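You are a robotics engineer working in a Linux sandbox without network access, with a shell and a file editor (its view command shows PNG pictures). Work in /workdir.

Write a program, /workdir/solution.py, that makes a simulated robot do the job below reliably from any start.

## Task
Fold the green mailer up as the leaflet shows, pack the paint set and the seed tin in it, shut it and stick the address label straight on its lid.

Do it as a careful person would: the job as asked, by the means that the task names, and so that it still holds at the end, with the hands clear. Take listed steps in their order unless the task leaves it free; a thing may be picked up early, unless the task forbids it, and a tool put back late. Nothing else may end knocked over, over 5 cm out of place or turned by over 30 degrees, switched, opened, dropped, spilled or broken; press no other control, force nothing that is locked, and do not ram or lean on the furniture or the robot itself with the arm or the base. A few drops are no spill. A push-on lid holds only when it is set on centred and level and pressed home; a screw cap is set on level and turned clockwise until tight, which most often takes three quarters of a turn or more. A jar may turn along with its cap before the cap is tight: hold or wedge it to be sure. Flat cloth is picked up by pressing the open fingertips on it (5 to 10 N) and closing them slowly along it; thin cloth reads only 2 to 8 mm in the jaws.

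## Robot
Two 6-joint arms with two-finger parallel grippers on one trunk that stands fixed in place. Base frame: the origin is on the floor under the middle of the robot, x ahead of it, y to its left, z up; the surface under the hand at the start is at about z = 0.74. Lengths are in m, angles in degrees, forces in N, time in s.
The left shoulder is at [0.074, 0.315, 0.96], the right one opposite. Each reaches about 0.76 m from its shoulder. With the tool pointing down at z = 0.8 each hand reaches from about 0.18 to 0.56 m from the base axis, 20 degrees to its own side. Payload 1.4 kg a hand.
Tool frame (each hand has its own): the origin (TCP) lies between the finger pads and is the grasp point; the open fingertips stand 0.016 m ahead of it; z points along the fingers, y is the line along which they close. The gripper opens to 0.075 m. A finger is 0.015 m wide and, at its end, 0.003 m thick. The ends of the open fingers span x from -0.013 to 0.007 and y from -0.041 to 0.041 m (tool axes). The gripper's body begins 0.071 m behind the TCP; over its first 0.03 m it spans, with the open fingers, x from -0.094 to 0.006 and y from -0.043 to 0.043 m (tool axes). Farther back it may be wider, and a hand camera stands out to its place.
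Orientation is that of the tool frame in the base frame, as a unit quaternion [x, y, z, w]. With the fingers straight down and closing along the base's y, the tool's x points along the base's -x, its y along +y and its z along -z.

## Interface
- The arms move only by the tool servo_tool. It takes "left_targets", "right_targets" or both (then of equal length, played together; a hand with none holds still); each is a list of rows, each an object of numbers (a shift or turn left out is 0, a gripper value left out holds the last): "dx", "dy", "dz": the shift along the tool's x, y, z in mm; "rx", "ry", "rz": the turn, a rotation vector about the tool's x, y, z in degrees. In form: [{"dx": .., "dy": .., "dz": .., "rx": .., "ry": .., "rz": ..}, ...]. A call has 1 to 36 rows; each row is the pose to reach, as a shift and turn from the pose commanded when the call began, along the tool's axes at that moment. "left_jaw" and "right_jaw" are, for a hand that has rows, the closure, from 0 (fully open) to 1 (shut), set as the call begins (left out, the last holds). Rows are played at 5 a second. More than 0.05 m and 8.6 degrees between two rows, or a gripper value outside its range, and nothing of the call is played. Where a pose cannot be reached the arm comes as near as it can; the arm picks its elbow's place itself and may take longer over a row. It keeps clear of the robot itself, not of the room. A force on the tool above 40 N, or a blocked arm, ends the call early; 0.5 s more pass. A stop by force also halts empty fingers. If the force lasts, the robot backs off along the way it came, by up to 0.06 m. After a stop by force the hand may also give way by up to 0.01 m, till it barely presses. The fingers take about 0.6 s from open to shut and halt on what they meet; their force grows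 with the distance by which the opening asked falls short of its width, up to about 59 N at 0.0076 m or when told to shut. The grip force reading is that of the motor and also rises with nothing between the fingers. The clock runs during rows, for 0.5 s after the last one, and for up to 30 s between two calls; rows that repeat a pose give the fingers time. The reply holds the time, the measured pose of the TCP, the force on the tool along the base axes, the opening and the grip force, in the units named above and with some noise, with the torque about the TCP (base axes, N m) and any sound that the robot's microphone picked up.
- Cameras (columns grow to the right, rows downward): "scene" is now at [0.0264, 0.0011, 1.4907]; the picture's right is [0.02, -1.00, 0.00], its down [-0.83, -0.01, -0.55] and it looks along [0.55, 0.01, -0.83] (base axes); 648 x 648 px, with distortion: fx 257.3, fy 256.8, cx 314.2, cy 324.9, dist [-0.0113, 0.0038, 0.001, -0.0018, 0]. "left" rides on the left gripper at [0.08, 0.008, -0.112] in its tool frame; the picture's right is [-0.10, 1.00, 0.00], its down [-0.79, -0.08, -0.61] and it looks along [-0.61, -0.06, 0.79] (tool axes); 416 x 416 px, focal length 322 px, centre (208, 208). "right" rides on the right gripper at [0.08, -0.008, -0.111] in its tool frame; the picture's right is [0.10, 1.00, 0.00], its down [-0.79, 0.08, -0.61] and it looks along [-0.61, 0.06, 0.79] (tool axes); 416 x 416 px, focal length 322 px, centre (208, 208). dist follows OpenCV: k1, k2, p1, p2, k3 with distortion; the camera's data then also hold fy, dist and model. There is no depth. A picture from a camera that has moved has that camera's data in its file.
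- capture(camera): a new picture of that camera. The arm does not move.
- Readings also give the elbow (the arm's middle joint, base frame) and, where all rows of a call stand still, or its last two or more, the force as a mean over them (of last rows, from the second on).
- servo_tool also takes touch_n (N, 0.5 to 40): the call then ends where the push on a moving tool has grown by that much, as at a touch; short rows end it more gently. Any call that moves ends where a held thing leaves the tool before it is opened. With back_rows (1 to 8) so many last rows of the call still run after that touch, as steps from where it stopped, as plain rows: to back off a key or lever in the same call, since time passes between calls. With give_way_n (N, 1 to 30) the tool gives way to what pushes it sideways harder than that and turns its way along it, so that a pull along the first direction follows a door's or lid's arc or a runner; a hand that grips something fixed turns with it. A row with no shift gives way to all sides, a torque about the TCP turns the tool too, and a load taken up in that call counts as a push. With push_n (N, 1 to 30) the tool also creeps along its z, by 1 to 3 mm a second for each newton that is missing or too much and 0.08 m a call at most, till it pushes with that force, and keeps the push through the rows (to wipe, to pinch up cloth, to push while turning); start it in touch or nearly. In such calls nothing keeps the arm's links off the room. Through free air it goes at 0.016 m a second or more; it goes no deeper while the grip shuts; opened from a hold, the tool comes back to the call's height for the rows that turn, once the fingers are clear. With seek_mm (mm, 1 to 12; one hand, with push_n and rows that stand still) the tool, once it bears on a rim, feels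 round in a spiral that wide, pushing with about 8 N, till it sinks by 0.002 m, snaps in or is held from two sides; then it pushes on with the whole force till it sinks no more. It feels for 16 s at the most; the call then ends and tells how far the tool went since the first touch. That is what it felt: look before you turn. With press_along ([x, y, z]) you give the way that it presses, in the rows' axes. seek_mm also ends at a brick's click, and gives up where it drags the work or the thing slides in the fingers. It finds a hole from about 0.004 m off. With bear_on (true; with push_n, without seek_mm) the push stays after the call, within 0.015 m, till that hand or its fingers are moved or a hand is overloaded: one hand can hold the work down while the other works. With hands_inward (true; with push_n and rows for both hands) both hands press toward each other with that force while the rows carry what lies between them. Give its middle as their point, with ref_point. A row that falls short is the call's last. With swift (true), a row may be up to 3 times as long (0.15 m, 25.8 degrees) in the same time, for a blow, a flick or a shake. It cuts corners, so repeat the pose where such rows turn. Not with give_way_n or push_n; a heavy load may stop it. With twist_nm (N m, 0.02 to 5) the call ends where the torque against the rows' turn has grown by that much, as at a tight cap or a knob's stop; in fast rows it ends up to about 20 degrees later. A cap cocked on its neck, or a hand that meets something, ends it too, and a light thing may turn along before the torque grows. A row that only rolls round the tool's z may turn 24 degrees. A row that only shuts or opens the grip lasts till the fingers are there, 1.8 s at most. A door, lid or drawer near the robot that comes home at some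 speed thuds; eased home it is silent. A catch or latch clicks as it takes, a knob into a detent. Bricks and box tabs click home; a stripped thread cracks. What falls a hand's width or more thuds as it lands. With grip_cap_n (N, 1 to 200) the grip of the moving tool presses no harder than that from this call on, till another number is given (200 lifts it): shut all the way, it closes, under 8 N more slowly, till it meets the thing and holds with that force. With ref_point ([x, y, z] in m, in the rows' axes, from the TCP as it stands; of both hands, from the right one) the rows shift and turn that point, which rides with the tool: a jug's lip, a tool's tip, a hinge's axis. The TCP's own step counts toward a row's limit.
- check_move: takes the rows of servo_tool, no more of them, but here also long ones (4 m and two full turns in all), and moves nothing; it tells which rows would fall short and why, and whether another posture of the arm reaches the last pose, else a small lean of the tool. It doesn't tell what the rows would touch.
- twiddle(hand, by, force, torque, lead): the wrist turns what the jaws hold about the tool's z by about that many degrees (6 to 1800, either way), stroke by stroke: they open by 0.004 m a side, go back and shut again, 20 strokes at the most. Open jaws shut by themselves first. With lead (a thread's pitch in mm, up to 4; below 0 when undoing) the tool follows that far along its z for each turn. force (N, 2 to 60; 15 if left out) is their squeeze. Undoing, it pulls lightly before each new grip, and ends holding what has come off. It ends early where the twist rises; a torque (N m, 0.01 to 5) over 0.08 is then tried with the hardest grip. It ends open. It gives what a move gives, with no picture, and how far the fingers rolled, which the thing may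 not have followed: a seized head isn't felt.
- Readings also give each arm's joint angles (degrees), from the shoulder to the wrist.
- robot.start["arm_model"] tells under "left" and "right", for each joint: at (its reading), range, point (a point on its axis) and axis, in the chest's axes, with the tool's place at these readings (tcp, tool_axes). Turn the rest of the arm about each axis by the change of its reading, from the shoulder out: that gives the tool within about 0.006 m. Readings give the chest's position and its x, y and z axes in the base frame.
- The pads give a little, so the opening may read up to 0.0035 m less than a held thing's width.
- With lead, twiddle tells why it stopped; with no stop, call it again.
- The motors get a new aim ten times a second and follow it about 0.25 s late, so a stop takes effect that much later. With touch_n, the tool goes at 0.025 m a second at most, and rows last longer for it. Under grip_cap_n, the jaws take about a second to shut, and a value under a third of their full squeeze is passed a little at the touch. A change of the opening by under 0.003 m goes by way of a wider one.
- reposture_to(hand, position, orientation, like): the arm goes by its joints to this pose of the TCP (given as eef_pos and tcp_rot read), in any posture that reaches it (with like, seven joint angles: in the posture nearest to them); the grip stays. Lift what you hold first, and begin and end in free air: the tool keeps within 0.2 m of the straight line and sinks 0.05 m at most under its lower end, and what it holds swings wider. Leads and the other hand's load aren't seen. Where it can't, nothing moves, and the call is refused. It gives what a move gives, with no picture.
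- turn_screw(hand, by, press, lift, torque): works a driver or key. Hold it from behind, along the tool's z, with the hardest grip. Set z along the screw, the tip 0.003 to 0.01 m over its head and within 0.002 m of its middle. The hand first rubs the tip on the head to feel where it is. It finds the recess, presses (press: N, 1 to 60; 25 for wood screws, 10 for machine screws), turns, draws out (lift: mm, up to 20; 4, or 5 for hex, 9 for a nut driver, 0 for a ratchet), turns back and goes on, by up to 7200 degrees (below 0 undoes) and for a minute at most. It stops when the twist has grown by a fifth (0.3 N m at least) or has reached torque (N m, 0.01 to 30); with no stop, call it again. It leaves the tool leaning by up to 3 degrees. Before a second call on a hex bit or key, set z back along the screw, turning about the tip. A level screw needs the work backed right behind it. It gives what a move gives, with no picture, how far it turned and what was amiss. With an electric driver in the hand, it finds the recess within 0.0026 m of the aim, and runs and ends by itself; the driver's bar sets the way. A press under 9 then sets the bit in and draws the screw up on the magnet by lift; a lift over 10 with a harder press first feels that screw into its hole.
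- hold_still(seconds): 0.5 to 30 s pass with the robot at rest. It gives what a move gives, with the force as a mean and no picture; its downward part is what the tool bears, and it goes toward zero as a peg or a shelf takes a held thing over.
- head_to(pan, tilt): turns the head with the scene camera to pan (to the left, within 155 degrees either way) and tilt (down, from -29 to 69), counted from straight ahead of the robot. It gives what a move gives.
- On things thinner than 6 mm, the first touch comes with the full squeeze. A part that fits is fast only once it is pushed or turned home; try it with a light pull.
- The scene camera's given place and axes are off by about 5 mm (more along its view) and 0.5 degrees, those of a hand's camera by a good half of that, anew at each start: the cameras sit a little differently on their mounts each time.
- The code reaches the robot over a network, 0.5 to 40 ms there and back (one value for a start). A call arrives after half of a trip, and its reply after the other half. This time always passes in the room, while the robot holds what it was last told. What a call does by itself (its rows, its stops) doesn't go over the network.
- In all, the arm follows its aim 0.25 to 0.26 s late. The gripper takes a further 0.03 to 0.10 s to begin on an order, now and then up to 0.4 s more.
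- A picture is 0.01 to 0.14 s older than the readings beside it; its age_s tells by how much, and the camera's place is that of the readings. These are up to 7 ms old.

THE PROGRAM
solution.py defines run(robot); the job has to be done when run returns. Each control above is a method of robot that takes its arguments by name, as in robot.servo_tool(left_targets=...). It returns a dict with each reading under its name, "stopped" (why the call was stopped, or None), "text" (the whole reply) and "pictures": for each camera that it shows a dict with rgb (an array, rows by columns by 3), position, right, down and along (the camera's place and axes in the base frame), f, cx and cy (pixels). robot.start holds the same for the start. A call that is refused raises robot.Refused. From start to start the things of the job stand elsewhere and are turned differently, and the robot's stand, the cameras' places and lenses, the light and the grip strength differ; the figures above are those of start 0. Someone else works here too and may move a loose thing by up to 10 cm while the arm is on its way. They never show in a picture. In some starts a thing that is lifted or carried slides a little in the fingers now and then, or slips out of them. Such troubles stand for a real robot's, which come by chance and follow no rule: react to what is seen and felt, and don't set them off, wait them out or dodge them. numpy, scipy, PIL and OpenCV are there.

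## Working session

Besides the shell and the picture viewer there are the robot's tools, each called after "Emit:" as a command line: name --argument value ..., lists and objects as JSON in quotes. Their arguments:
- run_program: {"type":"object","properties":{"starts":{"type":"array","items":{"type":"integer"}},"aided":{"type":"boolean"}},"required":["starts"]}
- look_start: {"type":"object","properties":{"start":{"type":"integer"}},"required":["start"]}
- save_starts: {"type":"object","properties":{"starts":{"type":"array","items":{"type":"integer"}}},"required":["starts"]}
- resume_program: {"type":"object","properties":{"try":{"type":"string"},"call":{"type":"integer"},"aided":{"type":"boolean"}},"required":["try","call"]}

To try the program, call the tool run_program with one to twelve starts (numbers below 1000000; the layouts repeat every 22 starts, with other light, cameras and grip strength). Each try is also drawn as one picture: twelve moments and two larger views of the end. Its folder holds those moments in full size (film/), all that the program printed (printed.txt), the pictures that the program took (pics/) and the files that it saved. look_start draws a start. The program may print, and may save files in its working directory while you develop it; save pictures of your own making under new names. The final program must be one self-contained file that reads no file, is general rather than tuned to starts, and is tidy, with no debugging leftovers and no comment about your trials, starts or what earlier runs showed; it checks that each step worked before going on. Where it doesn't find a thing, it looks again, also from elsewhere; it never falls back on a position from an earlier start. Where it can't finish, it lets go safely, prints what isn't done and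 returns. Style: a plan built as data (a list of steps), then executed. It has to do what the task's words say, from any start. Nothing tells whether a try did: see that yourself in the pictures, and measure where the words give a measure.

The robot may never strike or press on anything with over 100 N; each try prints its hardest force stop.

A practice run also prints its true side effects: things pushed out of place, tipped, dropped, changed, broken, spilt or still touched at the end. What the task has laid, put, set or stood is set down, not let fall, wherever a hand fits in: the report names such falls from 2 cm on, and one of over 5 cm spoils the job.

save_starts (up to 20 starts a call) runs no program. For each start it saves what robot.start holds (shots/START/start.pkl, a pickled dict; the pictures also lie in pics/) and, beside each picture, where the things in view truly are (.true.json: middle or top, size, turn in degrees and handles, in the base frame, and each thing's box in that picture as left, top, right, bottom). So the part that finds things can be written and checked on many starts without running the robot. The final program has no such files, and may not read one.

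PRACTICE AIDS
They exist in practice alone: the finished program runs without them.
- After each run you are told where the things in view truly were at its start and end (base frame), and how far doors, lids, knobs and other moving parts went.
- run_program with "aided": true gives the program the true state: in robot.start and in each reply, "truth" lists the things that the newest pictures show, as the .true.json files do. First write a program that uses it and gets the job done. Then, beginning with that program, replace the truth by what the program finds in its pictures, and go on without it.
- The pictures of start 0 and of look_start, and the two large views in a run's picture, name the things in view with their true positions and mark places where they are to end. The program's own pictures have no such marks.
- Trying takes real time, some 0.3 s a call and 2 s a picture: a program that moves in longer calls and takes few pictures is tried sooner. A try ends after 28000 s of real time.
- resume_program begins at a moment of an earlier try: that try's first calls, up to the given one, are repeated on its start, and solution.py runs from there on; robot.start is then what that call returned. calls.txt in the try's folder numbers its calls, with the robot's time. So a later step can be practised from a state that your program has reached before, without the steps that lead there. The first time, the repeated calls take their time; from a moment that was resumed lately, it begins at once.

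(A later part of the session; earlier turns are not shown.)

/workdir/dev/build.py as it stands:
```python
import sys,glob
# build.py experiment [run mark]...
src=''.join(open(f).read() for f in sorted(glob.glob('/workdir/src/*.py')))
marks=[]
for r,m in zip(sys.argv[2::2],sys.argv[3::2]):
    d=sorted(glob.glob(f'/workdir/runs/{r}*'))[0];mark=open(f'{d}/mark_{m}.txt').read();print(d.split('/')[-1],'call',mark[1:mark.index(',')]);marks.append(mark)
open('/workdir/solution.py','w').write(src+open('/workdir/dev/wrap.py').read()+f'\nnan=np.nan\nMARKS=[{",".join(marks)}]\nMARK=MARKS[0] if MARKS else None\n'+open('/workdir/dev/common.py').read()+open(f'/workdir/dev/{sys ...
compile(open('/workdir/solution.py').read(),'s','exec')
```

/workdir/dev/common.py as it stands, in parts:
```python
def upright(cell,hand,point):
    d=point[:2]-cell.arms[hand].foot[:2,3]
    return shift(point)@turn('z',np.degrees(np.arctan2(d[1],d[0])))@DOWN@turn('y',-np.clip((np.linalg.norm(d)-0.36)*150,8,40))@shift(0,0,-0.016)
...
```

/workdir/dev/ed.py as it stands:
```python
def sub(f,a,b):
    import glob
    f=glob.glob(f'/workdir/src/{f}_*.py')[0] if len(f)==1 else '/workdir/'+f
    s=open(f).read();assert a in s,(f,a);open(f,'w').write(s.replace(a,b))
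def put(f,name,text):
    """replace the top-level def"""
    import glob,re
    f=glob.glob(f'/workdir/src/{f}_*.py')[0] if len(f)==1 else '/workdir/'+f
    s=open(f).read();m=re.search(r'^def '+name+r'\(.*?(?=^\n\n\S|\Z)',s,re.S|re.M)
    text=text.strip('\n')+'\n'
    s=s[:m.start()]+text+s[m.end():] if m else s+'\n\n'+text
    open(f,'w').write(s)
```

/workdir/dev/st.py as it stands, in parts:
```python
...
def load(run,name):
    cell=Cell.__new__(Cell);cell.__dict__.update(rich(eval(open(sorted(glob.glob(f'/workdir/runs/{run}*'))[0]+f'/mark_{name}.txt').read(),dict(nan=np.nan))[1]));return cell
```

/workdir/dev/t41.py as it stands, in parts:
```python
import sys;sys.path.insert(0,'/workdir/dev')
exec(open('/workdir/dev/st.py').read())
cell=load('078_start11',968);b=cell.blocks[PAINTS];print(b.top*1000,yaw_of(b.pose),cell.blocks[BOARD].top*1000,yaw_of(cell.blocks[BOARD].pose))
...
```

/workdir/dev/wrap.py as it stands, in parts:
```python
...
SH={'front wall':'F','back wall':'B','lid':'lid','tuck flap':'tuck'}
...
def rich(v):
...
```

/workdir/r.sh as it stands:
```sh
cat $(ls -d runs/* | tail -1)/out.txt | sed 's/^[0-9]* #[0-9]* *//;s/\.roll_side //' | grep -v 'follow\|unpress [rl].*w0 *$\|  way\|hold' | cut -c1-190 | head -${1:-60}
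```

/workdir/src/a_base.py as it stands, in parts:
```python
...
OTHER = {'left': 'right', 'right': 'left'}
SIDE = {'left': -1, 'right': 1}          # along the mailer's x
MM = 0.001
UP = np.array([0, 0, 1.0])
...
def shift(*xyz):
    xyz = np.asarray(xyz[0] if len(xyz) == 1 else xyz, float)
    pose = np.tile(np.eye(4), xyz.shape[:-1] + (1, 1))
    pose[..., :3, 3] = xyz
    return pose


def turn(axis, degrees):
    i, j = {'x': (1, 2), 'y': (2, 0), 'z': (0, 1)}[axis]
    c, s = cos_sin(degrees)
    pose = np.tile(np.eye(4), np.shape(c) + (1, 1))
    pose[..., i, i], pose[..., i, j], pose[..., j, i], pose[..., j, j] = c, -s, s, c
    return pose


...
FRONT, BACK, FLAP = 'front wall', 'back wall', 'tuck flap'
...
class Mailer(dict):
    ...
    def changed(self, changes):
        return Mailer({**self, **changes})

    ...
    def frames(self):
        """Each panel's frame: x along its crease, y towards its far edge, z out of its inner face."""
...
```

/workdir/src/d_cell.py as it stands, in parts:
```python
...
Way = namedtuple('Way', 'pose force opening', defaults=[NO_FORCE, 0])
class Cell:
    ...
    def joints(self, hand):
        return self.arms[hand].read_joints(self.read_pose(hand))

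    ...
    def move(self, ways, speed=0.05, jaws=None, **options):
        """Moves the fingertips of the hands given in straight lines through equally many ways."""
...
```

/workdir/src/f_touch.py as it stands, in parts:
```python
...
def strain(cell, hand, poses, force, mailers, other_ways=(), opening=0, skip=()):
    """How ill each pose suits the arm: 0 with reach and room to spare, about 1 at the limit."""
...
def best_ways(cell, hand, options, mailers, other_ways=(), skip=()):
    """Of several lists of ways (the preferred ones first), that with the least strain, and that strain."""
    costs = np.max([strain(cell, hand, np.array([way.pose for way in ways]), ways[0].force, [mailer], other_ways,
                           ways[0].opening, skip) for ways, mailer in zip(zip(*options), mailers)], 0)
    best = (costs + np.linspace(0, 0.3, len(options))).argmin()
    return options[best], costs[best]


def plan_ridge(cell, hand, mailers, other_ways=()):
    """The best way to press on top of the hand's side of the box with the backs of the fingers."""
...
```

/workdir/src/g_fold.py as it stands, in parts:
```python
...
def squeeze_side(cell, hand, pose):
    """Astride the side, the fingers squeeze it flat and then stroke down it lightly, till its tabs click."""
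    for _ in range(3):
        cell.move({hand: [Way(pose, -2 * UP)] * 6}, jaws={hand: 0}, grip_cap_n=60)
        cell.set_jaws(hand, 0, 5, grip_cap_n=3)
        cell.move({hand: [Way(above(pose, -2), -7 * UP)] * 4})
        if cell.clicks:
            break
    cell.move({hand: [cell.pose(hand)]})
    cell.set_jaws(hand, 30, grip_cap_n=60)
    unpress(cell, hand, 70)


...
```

```bash
cd /workdir; sh r.sh 120 | tail -n +9
```

```text
l[-76,-4,56] e[5,-2,2] F[1.8,0.9,-5.7] w28 Lt=97 Li=117
l[-77,-4,53] e[7,-2,3] F[1.8,1.4,-5.7] w22 Lt=100 Li=135
   stop 1083.3 stopped in row 2 (left hand): the held thing left the tool; the commanded pose is now the  ['perform', 'roll_side']
l[-76,-3,53] e[9,-1,6] F[2.0,2.0,-6.3] w19 y=-46 Lo=89 Lt=98 Li=147 Rfe=89
.wait l[-75,-3,52] e[10,-1,6] F[1.9,1.9,-5.9] w19 r[82,1,53] e[3,1,-6] F[-0.0,-0.7,-5.8] w16 F=91
l[-73,-2,44] e[11,0,7] F[1.3,1.9,-5.3] w23 Li=151
l[-71,-2,30] e[9,0,4] F[0.3,0.8,-3.2] w28 x=399 Li=155
.squeeze_side l[-78,-1,31] e[3,1,5] F[-0.4,0.5,-3.5] w14 Lo=90 Lt=72 Li=172
.jaws l[-78,-2,31] e[3,0,5] F[0.1,1.3,-4.5] w14 
.squeeze_side l[-78,-2,28] e[2,-1,3] F[0.3,1.6,-9.6] w14 Li=173
.squeeze_side l[-80,0,30] e[1,2,4] F[0.6,0.9,-4.3] w8 Li=180
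.jaws l[-80,0,30] e[1,2,4] F[0.6,0.9,-4.3] w9 
   sound 1124.5 heard: click, click
.squeeze_side l[-79,-3,26] e[2,-1,2] F[0.2,1.1,-9.4] w9 Lt=80
.squeeze_side l[-79,0,30] e[1,2,4] F[0.3,0.3,-1.6] w9 
.jaws l[-77,-2,29] e[2,1,3] F[0.2,0.8,-1.4] w31 
.unpress l[-80,-4,95] e[-1,-2,-1] F[-0.6,-0.3,0.6] w31 
.unpress r[81,-2,78] e[2,-2,-6] F[0.2,-0.3,1.6] w17 
  seen x=397 y=-46 yaw=-85 F=90 B=86 Lfe=95 Lbe=88 Lo=91 Lt=80 Li=182 Lw=34 Rfe=88 Rbe=86 Ri=17 | Lfe+5 Rt-6
== 1141s #716 seat_side left 
.press l[-67,-11,61] e[-2,-3,-4] F[-0.0,0.2,-12.6] w0 B=88 Lt=89
.wait l[-67,-11,61] e[-2,-4,-4] F[-0.2,0.2,-12.5] w0 r[166,-63,235] e[-1,-2,0] F[0.1,0.5,0.3] w17 
  seen Lfe=90 Lt=90 Lw=31 |
== 1160s #735 raise_side right 
  strain 3.3 -> slide 400 -10 -80 (16s)
.tow l[-91,9,45] e[-1,-1,-2] F[-0.4,-0.5,0.4] w36 
.tow l[-95,3,38] e[-5,-7,-9] F[-0.3,0.0,0.2] w9 
.tow l[-113,9,39] e[-7,-5,-7] F[-0.9,-0.7,0.9] w9 
.tow l[-100,-5,39] e[-6,-7,-8] F[-0.9,-0.5,0.6] w9 
.tow l[-87,2,82] e[1,0,1] F[-0.1,0.4,-0.3] w36 
  tow [-90, 11] 1x -> 398 -10 -81
  seen y=-10 yaw=-81 | Rt-6
.press l[-33,-6,3] e[-3,-6,-4] F[-0.0,0.6,-15.0] w0 
.wait l[-34,-6,3] e[-4,-6,-4] F[0.0,0.5,-15.0] w0 r[61,2,72] e[2,2,0] F[-0.8,0.5,-2.4] w0 y=-11 yaw=-81 Lt=87 Rbe=89 Ro=82 Rt=78 Ri=98
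.stroke r[154,-1,75] e[0,-1,-2] F[0.7,-0.4,0.8] w0 
  seen Rbe=89 Ro=47 Rt=32 Ri=57 | Rt-11
== 1268s #798 roll_side right 
  strain 1.5 
.press l[-36,-4,4] e[-1,-3,-3] F[-0.7,-0.3,-9.2] w0 x=395 y=-2 Rbe=86 Ro=46
r[91,-3,71] e[-6,-2,5] F[-0.8,0.3,-0.3] w45 Rbe=89 Ro=82 Rt=47 Ri=60
r[74,-6,65] e[-7,-5,1] F[-1.7,-0.2,-1.2] w41 Rbe=90 Ro=90 Rt=58 Ri=75
r[74,-7,58] e[-6,-5,-1] F[-1.2,0.1,-3.9] w33 Rt=83 Ri=103
r[76,-7,52] e[-5,-5,-2] F[-1.2,0.3,-4.3] w26 Rt=98 Ri=127
   stop 1291.9 stopped in row 2 (right hand): the held thing left the tool; the commanded pose is now the ['perform', 'roll_side']
   stop 1295.2 stopped in row 1 (right hand): the held thing left the tool; the commanded pose is now the ['perform', 'roll_side']
   stop 1296.9 stopped in row 6 (right hand): the held thing left the tool; the commanded pose is now the ['perform', 'roll_side']
r[74,-3,53] e[-10,-1,2] F[-0.8,0.3,-4.4] w23 x=397 y=1 Ro=89 Ri=135
   stop 1302.1 stopped in row 2 (right hand): the held thing left the tool; the commanded pose is now the ['perform', 'roll_side']
r[74,-2,51] e[-11,-1,4] F[-0.7,1.5,-5.1] w19 Ri=150
.wait l[-35,-7,4] e[0,-7,-4] F[-1.1,0.4,-9.3] w0 r[73,-1,51] e[-12,0,4] F[-0.7,1.3,-4.9] w19 y=3
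r[72,0,44] e[-11,1,6] F[-0.3,1.9,-5.1] w23 Ri=152
r[69,2,30] e[-11,3,4] F[0.9,0.1,-1.6] w28 Ri=155
.squeeze_side r[75,2,31] e[-3,0,4] F[1.1,1.2,-4.0] w14 Rt=74 Ri=172
.jaws r[76,2,31] e[-3,0,4] F[0.9,1.2,-4.1] w14 
.squeeze_side r[77,1,29] e[-2,0,4] F[0.3,1.7,-10.7] w14 
.squeeze_side r[79,2,31] e[1,1,4] F[-0.3,1.0,-4.8] w9 Ri=180
.jaws r[79,2,31] e[0,1,4] F[-0.1,1.0,-4.6] w10 
   sound 1342.9 heard: click, click
.squeeze_side r[79,1,28] e[1,-1,3] F[-0.1,1.1,-9.9] w10 Rt=81
.squeeze_side r[79,3,29] e[0,2,2] F[0.1,-0.4,-0.3] w10 
.jaws r[80,1,29] e[1,0,1] F[-0.0,0.1,-0.6] w30 
.unpress r[80,0,97] e[1,-1,0] F[-0.2,0.4,-0.3] w30 
  seen y=4 Rfe=94 Rbe=94 Ro=90 Rt=80 Ri=187 | Ri+8
== 1364s #890 seat_side right 
.press r[67,-5,61] e[3,0,-3] F[-0.1,-0.1,-12.1] w0 Ro=90 Rt=92
.wait l[-187,8,227] e[0,1,0] F[0.0,0.2,-0.1] w0 r[66,-5,61] e[2,-1,-3] F[0.1,-0.1,-11.9] w0 
  seen tuck=4 Rfe=90 Rbe=90 Rt=90 Ri=180 |
```

```bash
cd /workdir && python3 - <<'E'
import sys; sys.path.insert(0,'dev')
from ed import *
sub('src/g_fold.py','''    for _ in range(3):
        cell.move({hand: [Way(pose, -2 * UP)] * 6}''','''    for _ in range(5):
        cell.move({hand: [Way(pose, -2 * UP)] * 6}''')
E
python3 dev/build.py all; (OMP_NUM_THREADS=1 timeout 500 python3 dev/sim.py all 18 >/dev/null 2>&1 &) ; OMP_NUM_THREADS=1 timeout 500 python3 dev/sim.py all 11 > /dev/null 2>&1; sleep 5; for n in 11 18; do grep -E "^==|While|FAILED|GAVE|ALL|Error|\[\('" tmp/sim$n.txt | cut -c1-150 | tr '\n' ';' | cut -c1-2500; echo; done
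```

```text
== 0s #0 survey ;== 0s #0 calibrate left ;== 0s #0 calibrate right ;== 0s #0 prise_wing left ;== 90s #66 crease_front left ;== 162s #108 raise_back left ;== 216s #150 stand_front left ;== 281s #187 stand_back left ;== 367s #228 fold_ear left back wall ;== 425s #267 fold_ear left front wall ;== 484s #306 fold_ear right back wall ;== 541s #345 fold_ear right front wall ;== 597s #384 prise_side left ;== 646s #414 prise_side right ;== 693s #444 raise_side left ;== 742s #485 roll_side left ;== 823s #536 seat_side left ;== 851s #551 raise_side right ;== 906s #592 roll_side right ;== 971s #635 seat_side right ;== 997s #650 locate left seed tin ;== 1005s #654 pack left seed tin ;== 1056s #690 locate left paint set ;== 1064s #694 draw_nearer left paint set ;== 1089s #704 pack left paint set ;== 1136s #738 fold_wing left ;== 1196s #783 fold_wing right ;== 1258s #828 fold_flap left ;While trying to crease the tuck flap: the hands have no room for it;  FAILED;== 1263s #840 fold_flap left ;While trying to crease the tuck flap: the hands have no room for it;  FAILED;== 1269s #852 fold_flap left ;While trying to crease the tuck flap: the hands have no room for it;  FAILED;== 1275s #864 fold_flap left ;While trying to crease the tuck flap: the hands have no room for it;  FAILED;GAVE UP crease the tuck flap;

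== 0s #0 survey ;== 0s #0 calibrate left ;== 0s #0 calibrate right ;== 0s #0 prise_wing left ;== 93s #72 crease_front left ;== 169s #120 raise_back left ;== 218s #160 stand_front left ;== 287s #197 stand_back left ;== 366s #238 fold_ear left back wall ;== 422s #277 fold_ear left front wall ;== 479s #316 fold_ear right back wall ;== 530s #351 fold_ear right front wall ;== 581s #386 prise_side left ;== 628s #420 prise_side right ;== 698s #468 raise_side left ;== 747s #509 roll_side left ;== 844s #578 seat_side left ;== 872s #593 raise_side right ;== 941s #652 roll_side right ;
```

```bash
cd /workdir && cat src/i_shut.py; tail -32 tmp/sim11.txt | cut -c1-170 | head -24; tail -3 tmp/sim18.txt | cut -c1-200
```

```text
# ------------------------------------------------------------------------------------- shutting

def fold_wing(cell, hand):
    """At first the fingers bear on the wing's edge, which bends the lid least."""
    s, mailer, wing = SIDE[hand], cell.mailer, hand + ' lid wing'
    x, hooked = s * 122, (-s, 1, -0.6)
    entry = [Touch(mailer, wing, spot, point=hooked) for spot in ((s * 150, 165, 22), (x, 165, 10), (x, 165, 0))]
    fold = [Touch(mailer.changed({wing: angle, 'lid': mailer['lid'] + 12 * cos_sin(angle)[0]}), wing,
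                  (x, np.interp(angle, (50, 110), (165, 176)), 0), 2, point=hooked if angle < 60 else None)
            for angle in np.linspace(mailer[wing] + 14, 146, 11)]
    ease = arc(fold[-1].mailer, {wing: 75, 'lid': mailer['lid']}, wing, (x, 176, 0), 0, (x, 176, 10))
    yield from stroke(cell, hand, entry + fold, ease, [(-5, 0), (-5, -10), (-5, 10)], 4.5, 20, slice(-len(ease), None))


def fold_flap(cell, hand):
    """Pinches the tuck flap and turns it about its crease, while the lid stays upright."""
    s, mailer = SIDE[hand], cell.mailer
    stages = [(mailer, 45), (mailer, 0)] + [(mailer.changed({FLAP: angle, 'lid': 0}), back) for angle, back in zip(
        (*np.linspace(mailer[FLAP] + 15, 176 - mailer[BACK], 7), 72, 58, 58), (0,) * 9 + (45,))]
    states = [state for state, _ in stages]
    frames = [state.frames()[FLAP] for state in states]
    options = [[Way(frame @ shift(s * x * MM, 42 * MM, 0) @ turn('z', -s * slant) @ turn('x', 90) @ turn('z', roll)
                    @ shift(0, 0, -back * MM)) for frame, (_, back) in zip(frames, stages)]
               for slant in range(40, 71, 10) for x in (60, 50) for roll in (0, 180)]
    hold, cost = plan_ridge(cell, OTHER[hand], states[::8])
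    ways, worst = best_ways(cell, hand, options, states, [hold], [FLAP])
    yield max(worst, cost)
    press(cell, OTHER[hand], hold)
    cell.travel(hand, ways[0].pose, 30)
    cell.move({hand: [ways[1]] * 2})
    cell.set_jaws(hand, 0, 6, grip_cap_n=60)
    cell.move({hand: ways[2:-3]})
    cell.wait(20)
    cell.move({hand: ways[-3:-1]})
    cell.set_jaws(hand, 20)
    cell.move({hand: ways[-1:]})
    unpress(cell, OTHER[hand])


def lower_lid(cell, hand):
    """With the fingertips astride the flap's crease, presses the lid down so that its wings go in."""
    s, mailer = SIDE[hand], cell.mailer
    states = [mailer.changed({'lid': angle}) for angle in np.linspace(mailer['lid'], 80, 9)]
    crests = [apply(state.frames()[FLAP], (s * 15 * MM, 0, 0)) for state in states]
    options = [[Way(shift(crest) @ turn('z', mailer['yaw']) @ turn('y', s * lean) @ turn('z', roll) @ DOWN @ shift(0, 0, -15 * MM),
                    np.array([0, 0, -np.interp(state['lid'], (10, 30, 80), (5, 3.5, 1.8))]), 20)
                for state, crest in zip(states, crests)] for lean in (10, 20, 0, 30, 40) for roll in (0, 180)]
    ways, worst = best_ways(cell, hand, options, states)
    yield worst
    cell.travel(hand, above(ways[0].pose, 25), 20)
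    cell.follow(hand, ways, 6, speed=0.035)
    cell.wait(20)
    cell.move({hand: [Way(way.pose) for way in ways[:3:-1]] + [above(ways[4].pose, 25)]})


def tuck_flap(cell, hand):
    """Pushes the flap in behind the front wall, while the other hand backs the lid's crease. The
    fingertip's friction first holds the lid up and then draws it down."""
    s, mailer, other = SIDE[hand], cell.mailer, OTHER[hand]
    # lid, flap, push, drag towards the flap's edge, gap
    stages = [(mailer['lid'], mailer[FLAP], 0, 0, 15), (mailer['lid'], mailer[FLAP] + 4, 0.8, -0.4, 0),
              (49, max(68, mailer[FLAP] + 8), 1.8, -1.1, 0), (48, 80, 2.8, -1.5, 0), (48, 92, 3.3, -1.1, 0),
              (49, 101, 3.3, -0.6, 0), (52, 107, 3.3, -0.2, 0), (57, 107, 3.3, 0.1, 0), (62, 106, 3.3, 0.4, 0),
              (66, 104, 3.2, 0.7, 0), (70, 101, 2.8, 1.2, 0), (70, 96, 0, 0.3, 0), (68, 96, 0, 0, 25)]
    touches = [Touch(mailer.changed({'lid': lid, FLAP: flap}), FLAP, (s * 4, 270, gap), push) for lid, flap, push, _, gap in stages]
    stops, cost = plan_stroke(cell, other, [Touch(mailer, BACK, (s * 10, 104, gap), 2, point=(s * 0.7, 0.15, -1)) for gap in (15, 0)])
    ways, worst = plan_stroke(cell, hand, touches, stops)
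    yield max(worst, cost)
    cell.travel(other, stops[0].pose, 0)
    cell.travel(hand, ways[0].pose, 0)
    back = mailer.pose[:3, 1]
    for way, touch, (*_, drag, _) in zip(ways, touches, stages):
        force = way.force + touch.mailer.frames()[FLAP][:3, 1] * drag
        given = np.clip((cell.pose(other) - cell.aimed(other))[:3, 3] @ back, 0, 0.01)
        cell.move({hand: [Way(shift(given * back) @ way.pose, force)], other: [Way(stops[1].pose, -0.9 * back * (force @ back))]})
    unpress(cell, other, 60)


def press_lid(cell, hand):
    mailer, spot = cell.mailer, (SIDE[hand] * 10, 215, 0)
    down = arc(mailer, {'lid': 182 - mailer[BACK], FLAP: 88}, 'lid', spot, (2, 4), step=6)
    ways, worst = plan_stroke(cell, hand, [Touch(mailer, 'lid', (*spot[:2], 15))] + down)
    yield worst
    cell.travel(hand, ways[0].pose, 0)
    cell.follow(hand, ways[1:], 8, speed=0.03)
    cell.wait(30)
    unpress(cell, hand, 50)
== 997s #650 locate left seed tin 
== 1005s #654 pack left seed tin 
  strain 0.6 
== 1056s #690 locate left paint set 
== 1064s #694 draw_nearer left paint set 
== 1089s #704 pack left paint set 
  strain 0.8 
== 1136s #738 fold_wing left 
  strain 0.7 
== 1196s #783 fold_wing right 
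  strain 0.7 
== 1258s #828 fold_flap left 
  strain 99.0 -> slide 430 -10 -90 
While trying to crease the tuck flap: the hands have no room for it
  at prepare
  FAILED
== 1263s #840 fold_flap left 
  strain 99.0 -> slide 430 -10 -90 
While trying to crease the tuck flap: the hands have no room for it
  at prepare
  FAILED
== 1269s #852 fold_flap left 
  strain 99.0 -> slide 430 -10 -90 
While trying to crease the tuck flap: the hands have no room for it
== 941s #652 roll_side right 
  strain 4.1 -> slide 410 30 -95 (2s)
  tow [-90, 9] 0x -> 410 30 -95
```

```bash
cd /workdir && cat dev/st.py dev/sim.py | head -70
```

```text
import sys,glob
sys.argv=['x'];exec(open('/workdir/dev/vis.py').read());exec(open('/workdir/dev/common.py').read())
def load(run,name):
    cell=Cell.__new__(Cell);cell.__dict__.update(rich(eval(open(sorted(glob.glob(f'/workdir/runs/{run}*'))[0]+f'/mark_{name}.txt').read(),dict(nan=np.nan))[1]));return cell
"""Blind dry run over layouts."""
import sys,os,glob
os.chdir('/workdir/tmp')
exec(''.join(open(f).read() for f in sorted(glob.glob('/workdir/src/*.py')))+open('/workdir/dev/wrap.py').read())
plan_pair=_pp;Cell.move=_move;Cell.wait=_wait
LAY=rich(eval(open('/workdir/dev/layouts.txt').read()))
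class Fake:
    class Refused(Exception): pass
    def __init__(s):
        s.start=pickle.load(open('/workdir/shots/16/start.pkl','rb'));s.t=0;s.start.pop('truth',None)
        s.P={h:Arm(h).read_pose(PARK[h]) for h in HANDS};s.w={h:.075 for h in HANDS};s.start.update(s.rep())
    def rep(s):
        o=dict(t=s.t,text='',stopped=None)
        for h in HANDS: o.update({h+'_eef_pos':s.P[h][:3,3],h+'_tcp_rot':Rotation.from_matrix(s.P[h][:3,:3]).as_quat(),h+'_grip_width':s.w[h],h+'_joint angles':[0]*7})
        return o
    def check_move(s,**k): return dict(text='')
    def hold_still(s,seconds): s.t+=seconds;cell.clicks+=1;return s.rep()
    def reposture_to(s,**k): return s.rep()
    def head_to(s,**k): return s.rep()
    def servo_tool(s,**k):
        for h in HANDS:
            if h+'_targets' in k:
                r=list(k[h+'_targets'][-1].values());s.P[h]=s.P[h]@rigid(np.array(r[:3])/1000,r[3:]);n=len(k[h+'_targets']);assert np.isfinite(r).all()
            if h+'_jaw' in k: s.w[h]=0.075*(1-k[h+'_jaw']) or (NOW[0]=='pack' and ('grip_cap_n' in k or h in cell.taken_from))*SIZES[PAINTS if cell.packed else TIN][1]
        s.t+=n*0.2+0.5;return s.rep()
Cell.joints=lambda s,h:s.aim[h] if h in s.aim else PARK[h]
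Cell.push=lambda s,h:s.force[h]
class V: pose=np.eye(4)
Cell.look=lambda s,c:V()
def observe(cell,views=None,hidden=()): views or watch(cell)
def find_thing(view,name,top,reach):
    if name==LABEL and NOW[0]=='press_label': return Block(shift(top)@turn('z',cell.mailer['yaw']),SIZES[name])
    return cell.blocks.get(name) or Block(shift(top)@shift(0,0,-SIZES[name][2]/2),SIZES[name])
def find_label(*a): return {LABEL:cell.blocks[LABEL]}
def survey(cell):
    yield 0
    cell.mailer=L['mailer'];cell.blocks.update(L['blocks']);cell.table_edge=L['edge']
def calibrate(cell,h): yield 0
_ch=chart
def chart(cell,goal):
    f=_ch(cell,goal)
    def g(m): p=f(m);AH[:]=[p[3]];return p
    return g
AH=[]
def fit_mailer(v,m,c): return AH.pop() if AH and sys._getframe(1).f_code.co_name=='tow' else m
for n in sys.argv[2:]:
    L=LAY[int(n)];cell=Cell(Spy(Fake()));sys.stdout=open(f'sim{n}.txt','w',buffering=1)
    if sys.argv[1]=='late':
        perform(survey(cell));P=make_plan();k=[s.what for s in P].index('find the seed tin')
        cell.mailer=Mailer(x=max(410,L['edge']*1000+100),y=(L['blocks'][BOARD].top[1]+L['blocks'][LABEL].top[1])*300-20,yaw=-90)
        for s in P[:k]: cell.mailer.update({a:u for a,(_,u) in s.creases.items()})
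        cell.boss=[{s.what for s in P[:k]},set(),P[k].what]
    try: work(cell,sys.argv[1] if sys.argv[1] not in('late','all') else None)
    except Exception: traceback.print_exc(file=sys.stdout)
```

```bash
cd /workdir && cat > tmp/ff.py <<'E'
exec(open('/workdir/dev/st.py').read())
c=load('078_start16',1174);m=c.mailer;print({SH.get(k,k):round(v) for k,v in m.items()})
def table(c,m,hand='left'):
    s=SIDE[hand];arm=c.arms[hand]
    for slant in range(10,91,10):
      out=[]
      for roll in (0,180):
        S=[]
        for ang in (0,30,60,176-m[BACK]):
            f=m.changed({FLAP:ang,'lid':0}).frames()[FLAP]
            q=arm.joints(f@shift(s*60*MM,42*MM,0)@turn('z',-s*slant)@turn('x',90)@turn('z',roll))
            sl=np.minimum(q-arm.LOW,arm.HIGH-q);S.append(f'J{np.nan_to_num(sl,nan=-99).argmin()+1}:{sl.min():4.0f}')
        out.append(' '.join(S))
      print(slant,' | '.join(out))
c.arms['left'].error*=0
for p in (dict(x=430,y=-10,yaw=-90),dict(x=430,y=-10,yaw=-75),dict(x=430,y=-10,yaw=-105),dict(x=390,y=-10,yaw=-90),dict(x=430,y=60,yaw=-90)):
    print(p);table(c,m.changed({**p,BACK:83}))
E
python3 tmp/ff.py
```

```text
{'x': 397, 'y': -3, 'yaw': -101, 'F': 86, 'B': 89, 'lid': -2, 'tuck': 1, 'Lfe': 90, 'Lbe': 90, 'Lo': 90, 'Li': 180, 'Lw': 93, 'Rfe': 90, 'Rbe': 90, 'Ro': 90, 'Ri': 180, 'Rw': 95, 'Lt': 84, 'Rt': 84}
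{'x': 430, 'y': -10, 'yaw': -90}
10 J1: nan J6:   1 J6:   5 J4:  -1 | J1: nan J4:  34 J6:  51 J4:   8
20 J1: nan J6:   3 J6:   8 J4:  -2 | J1: nan J4:  43 J6:  48 J4:   3
30 J4:   4 J6:   6 J6:  11 J4:  -2 | J1: nan J4:  51 J6:  45 J4:  -0
40 J6:   7 J6:   7 J6:  12 J4:   0 | J1: nan J6:  50 J3:  41 J4:  -3
50 J6:   6 J6:   7 J6:  13 J4:   3 | J4:  14 J5:  47 J3:  39 J4:  -3
60 J6:   3 J6:   6 J6:  12 J4:   7 | J5:  26 J5:  35 J3:  39 J4:  -3
70 J6:  -4 J6:   1 J6:  10 J4:  11 | J5:  17 J5:  24 J5:  31 J4:  -1
80 J6: -25 J6: -10 J6:   5 J4:  14 | J5:   9 J5:  14 J5:  18 J4:   1
90 J6: -59 J6: -43 J6: -13 J5:   6 | J5:   5 J5:   6 J5:   7 J4:   3
{'x': 430, 'y': -10, 'yaw': -75}
10 J6: -11 J6: -16 J6: -11 J4:   1 | J1: nan J4:  32 J5:  47 J4:  15
20 J6: -10 J6: -12 J6:  -5 J4:  -3 | J1: nan J4:  45 J3:  53 J4:   8
30 J6: -10 J6: -10 J6:  -1 J4:  -6 | J4:  12 J4:  56 J3:  45 J4:   2
40 J6: -12 J6:  -9 J6:   2 J4:  -7 | J4:  28 J6:  65 J3:  38 J4:  -2
50 J6: -15 J6:  -9 J6:   3 J4:  -6 | J5:  41 J3:  58 J3:  33 J4:  -6
60 J6: -22 J6: -12 J6:   3 J4:  -4 | J5:  33 J5:  49 J3:  30 J4:  -8
70 J6: -33 J6: -17 J6:   1 J4:  -1 | J5:  26 J5:  39 J3:  28 J4:  -9
80 J6: -51 J6: -27 J6:  -4 J4:   3 | J5:  21 J5:  30 J4:  21 J4:  -8
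90 J6: -59 J6: -43 J6: -13 J4:   6 | J5:  20 J4:  17 J4:   7 J4:  -6
{'x': 430, 'y': -10, 'yaw': -105}
10 J1: nan J6:  15 J6:  17 J4:   2 | J1: nan J4:  33 J6:  39 J4:   5
20 J1: nan J6:  18 J6:  20 J4:   3 | J1: nan J4:  38 J6:  36 J4:   2
30 J1: nan J6:  21 J6:  22 J4:   6 | J1: nan J6:  37 J6:  34 J4:   1
40 J1: nan J6:  24 J6:  24 J4:   9 | J1: nan J6:  34 J6:  32 J4:   1
50 J1: nan J6:  26 J6:  26 J4:  13 | J1: nan J6:  32 J6:  30 J4:   3
60 J1: nan J5:  24 J5:  23 J4:  18 | J1: nan J5:  26 J5:  28 J4:   6
70 J1: nan J5:  14 J5:  12 J5:  12 | J1: nan J5:  15 J5:  15 J4:   9
80 J1: nan J5:   4 J5:   3 J5:   2 | J1: nan J5:   4 J5:   4 J5:   3
90 J1: nan J1: nan J1: nan J1: nan | J1: nan J1: nan J4: -68 J4: -56
{'x': 390, 'y': -10, 'yaw': -90}
10 J4:  -7 J6:  -2 J6:   2 J4:  -6 | J1: nan J4:  38 J3:  50 J4:   5
20 J6:   3 J6:   1 J6:   6 J4:  -8 | J1: nan J4:  47 J3:  43 J4:  -1
30 J6:   5 J6:   4 J6:   9 J4:  -8 | J4:   1 J6:  54 J3:  37 J4:  -5
40 J6:   5 J6:   5 J6:  11 J4:  -7 | J4:  14 J6:  53 J3:  33 J4:  -8
50 J6:   4 J6:   6 J6:  12 J4:  -4 | J4:  25 J5:  48 J3:  31 J4: -10
60 J6:   1 J6:   4 J6:  11 J4:  -0 | J5:  27 J5:  37 J3:  30 J4: -10
70 J6:  -6 J6:  -0 J6:   9 J4:   4 | J5:  18 J5:  26 J3:  30 J4:  -8
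80 J6: -28 J6: -12 J6:   4 J4:   8 | J5:  10 J5:  15 J5:  20 J4:  -6
90 J6: -59 J6: -43 J6: -13 J5:   7 | J5:   6 J5:   8 J5:   9 J4:  -4
{'x': 430, 'y': 60, 'yaw': -90}
10 J1: nan J6:   9 J6:  12 J4:  -7 | J1: nan J4:  39 J3:  45 J4:  -1
20 J4:  -7 J6:  12 J6:  15 J4:  -7 | J1: nan J4:  45 J3:  40 J4:  -5
30 J4:   1 J6:  15 J6:  17 J4:  -5 | J1: nan J6:  44 J3:  36 J4:  -7
40 J4:   8 J6:  17 J6:  19 J4:  -2 | J4:  -4 J6:  42 J3:  34 J4:  -9
50 J4:  13 J6:  19 J6:  21 J4:   2 | J4:   5 J6:  40 J3:  34 J4:  -8
60 J4:  19 J6:  21 J6:  22 J4:   6 | J4:  12 J5:  29 J5:  34 J4:  -6
70 J5:  15 J5:  15 J5:  16 J4:  11 | J5:  15 J5:  18 J5:  20 J4:  -3
80 J5:   5 J5:   5 J5:   6 J5:   6 | J5:   5 J5:   7 J5:   8 J4:   1
90 J6: -59 J6: -43 J6: -13 J5:  -3 | J5:  -3 J5:  -3 J5:  -3 J5:  -3
```

```bash
cd /workdir && python3 - <<'E'
import sys; sys.path.insert(0,'dev')
from ed import *
sub('i','''def fold_flap(cell, hand):
    """Pinches the tuck flap and turns it about its crease, while the lid stays upright."""
    s, mailer = SIDE[hand], cell.mailer
    stages = [(mailer, 45), (mailer, 0)] + [(mailer.changed({FLAP: angle, 'lid': 0}), back) for angle, back in zip(
        (*np.linspace(mailer[FLAP] + 15, 176 - mailer[BACK], 7), 72, 58, 58), (0,) * 9 + (45,))]
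''','''def plan_flap(cell, hand, hold, lean):
    """The ways on which the pinched flap is folded while the lid comes to lean back so far, and their strain."""
    s, mailer, most = SIDE[hand], cell.mailer, 89 - lean / 3
    lids = (0, 90 - lean - mailer[BACK])
    stages = [(mailer, 45), (mailer, 0)] + [
        (mailer.changed({FLAP: angle, 'lid': np.interp(angle, (45, most), lids)}), back)
        for angle, back in zip((*np.linspace(mailer[FLAP] + 15, most, 7), 72, 58, 58), (0,) * 9 + (45,))]
''')
sub('i','''    hold, cost = plan_ridge(cell, OTHER[hand], states[::8])
    ways, worst = best_ways(cell, hand, options, states, [hold], [FLAP])
''','''    ways, worst = best_ways(cell, hand, options, states, [hold], [FLAP])
    return ways, worst + (lean / 22) ** 2


def fold_flap(cell, hand):
    """Pinches the tuck flap and turns it about its crease, while the lid stays about upright."""
    hold, cost = plan_ridge(cell, OTHER[hand], [cell.mailer, cell.mailer.changed({FLAP: 90})])
    ways, worst = min((plan_flap(cell, hand, hold, lean) for lean in (3, 8, 13, 18)), key=lambda plan: plan[1])
''')
E
cat > tmp/ff.py <<'E'
exec(open('/workdir/dev/st.py').read())
c=load('078_start16',1174);m=c.mailer
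import os
for d in sorted(glob.glob('/workdir/runs/078_*')):
    n=max(int(f.split('_')[-1][:-4]) for f in glob.glob(d+'/mark_*'));o=load(os.path.basename(d)+'/',n) if 0 else None
    o=rich(eval(open(d+f'/mark_{n}.txt').read(),dict(nan=np.nan))[1]);c.arms=o['arms']
    out=[]
    for p in (dict(x=430,y=-10,yaw=-90),dict(x=400,y=-10,yaw=-80),dict(x=410,y=40,yaw=-90),dict(x=410,y=-50,yaw=-100)):
        c.mailer=m.changed({**p,BACK:86,'lid':0})
        hold,cost=plan_ridge(c,'right',[c.mailer,c.mailer.changed({FLAP:90})])
        out.append(f'{cost:.1f}: '+' '.join(f'{plan_flap(c,"left",hold,l)[1]:4.1f}' for l in (3,8,13,18)))
    print(d[-7:],' | '.join(out))
E
python3 tmp/ff.py; grep -E "^==|While|FAILED|GAVE|ALL|Error|\[\('" tmp/sim18.txt | tail -14| cut -c1-150 | tr '\n' ';'
```

```text
_start0 0.2: 99.0  0.6  0.4  0.7 | 0.1: 99.0  0.7  0.3  0.7 | 0.2:  1.6  0.8  0.4  0.7 | 0.1:  1.2  0.6  0.4  0.7
_start1 0.2:  1.2  0.6  0.4  0.7 | 0.1: 99.0  0.5  0.3  0.7 | 0.2:  1.2  0.5  0.4  0.7 | 0.1:  0.6  0.5  0.4  0.7
start10 0.2:  1.2  0.5  0.4  0.7 | 0.1: 99.0  0.7  0.3  0.7 | 0.2:  1.2  0.5  0.4  0.7 | 0.1:  0.7  0.5  0.4  0.7
start11 0.2:  0.7  0.3  0.4  0.7 | 0.1:  2.0  0.3  0.3  0.7 | 0.3:  0.5  0.2  0.4  0.8 | 0.2:  0.4  0.6  0.8  1.1
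start12 0.2:  1.1  0.5  0.4  0.7 | 0.1: 99.0  0.4  0.3  0.7 | 0.2:  1.0  0.5  0.4  0.7 | 0.1:  0.6  0.3  0.4  0.7
start15 0.2:  0.7  0.4  0.3  0.7 | 0.1: 99.0  0.3  0.3  0.7 | 0.2:  0.7  0.4  0.4  0.7 | 0.1:  0.3  0.3  0.5  0.9
start16 0.2:  0.9  0.4  0.3  0.7 | 0.1: 99.0  0.4  0.3  0.7 | 0.3:  0.7  0.4  0.4  0.7 | 0.1:  0.5  0.3  0.5  0.8
start18 0.2:  1.3  0.6  0.4  0.7 | 0.1: 99.0  0.6  0.3  0.7 | 0.2:  1.4  0.6  0.4  0.7 | 0.1:  0.8  0.5  0.4  0.7
start19 0.2:  1.2  0.5  0.4  0.7 | 0.1: 99.0  0.6  0.3  0.7 | 0.2:  1.2  0.6  0.4  0.7 | 0.1:  0.5  0.3  0.4  0.8
start21 0.2:  0.8  0.5  0.3  0.7 | 0.1: 99.0  0.4  0.3  0.7 | 0.3:  0.9  0.4  0.4  0.7 | 0.1:  0.4  0.3  0.5  0.8
_start4 0.2:  1.1  0.7  0.4  0.7 | 0.1: 99.0  0.5  0.3  0.7 | 0.2:  1.2  0.5  0.5  0.8 | 0.1:  0.7  0.4  0.4  0.7
_start7 0.2:  0.9  0.3  0.4  0.7 | 0.1: 99.0  0.3  0.3  0.7 | 0.2:  0.6  0.3  0.5  0.8 | 0.1:  0.4  0.2  0.4  0.8
== 941s #652 roll_side right ;== 1026s #709 seat_side right ;== 1051s #724 locate left seed tin ;== 1061s #728 pack left seed tin ;== 1105s #762 locate left paint set ;== 1111s #766 pack left paint set ;== 1152s #800 fold_wing left ;== 1214s #845 fold_wing right ;== 1274s #886 fold_flap left ;== 1344s #919 lower_lid left ;== 1384s #946 tuck_flap left ;== 1414s #982 press_lid left ;== 1460s #1003 locate_label right ;== 1463s #1005 stick_label right ;
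```

```bash
cd /workdir && sleep 45; grep -E "^==|While|FAILED|GAVE|ALL|Error|\[\('" tmp/sim18.txt | tail -4| cut -c1-150 | tr '\n' ';'; OMP_NUM_THREADS=1 timeout 300 python3 dev/sim.py late 11 > /dev/null 2>&1;  grep -E "^==|strain|While|FAILED|GAVE|ALL|Error|\[\('" tmp/sim11.txt | tail -22| cut -c1-150 | tr '\n' ';'; python3 dev/build.py all
```

```text
== 1460s #1003 locate_label right ;== 1463s #1005 stick_label right ;== 1515s #1035 press_label ;ALL DONE 1585 cpu 260;== 3s #3 pack left seed tin ;  strain 0.6 ;== 52s #40 locate left paint set ;== 60s #44 draw_nearer left paint set ;== 86s #54 pack left paint set ;  strain 0.8 ;== 134s #88 fold_wing left ;  strain 0.8 ;== 195s #133 fold_wing right ;  strain 0.7 ;== 256s #178 fold_flap left ;  strain 0.4 ;== 320s #207 lower_lid left ;  strain 0.3 ;== 364s #234 tuck_flap left ;== 395s #270 press_lid left ;== 441s #291 locate_label right ;== 447s #295 stick_label right ;  strain 0.8 ;== 505s #329 press_label ;  strain 0.0 ;ALL DONE 577 cpu 49;
```

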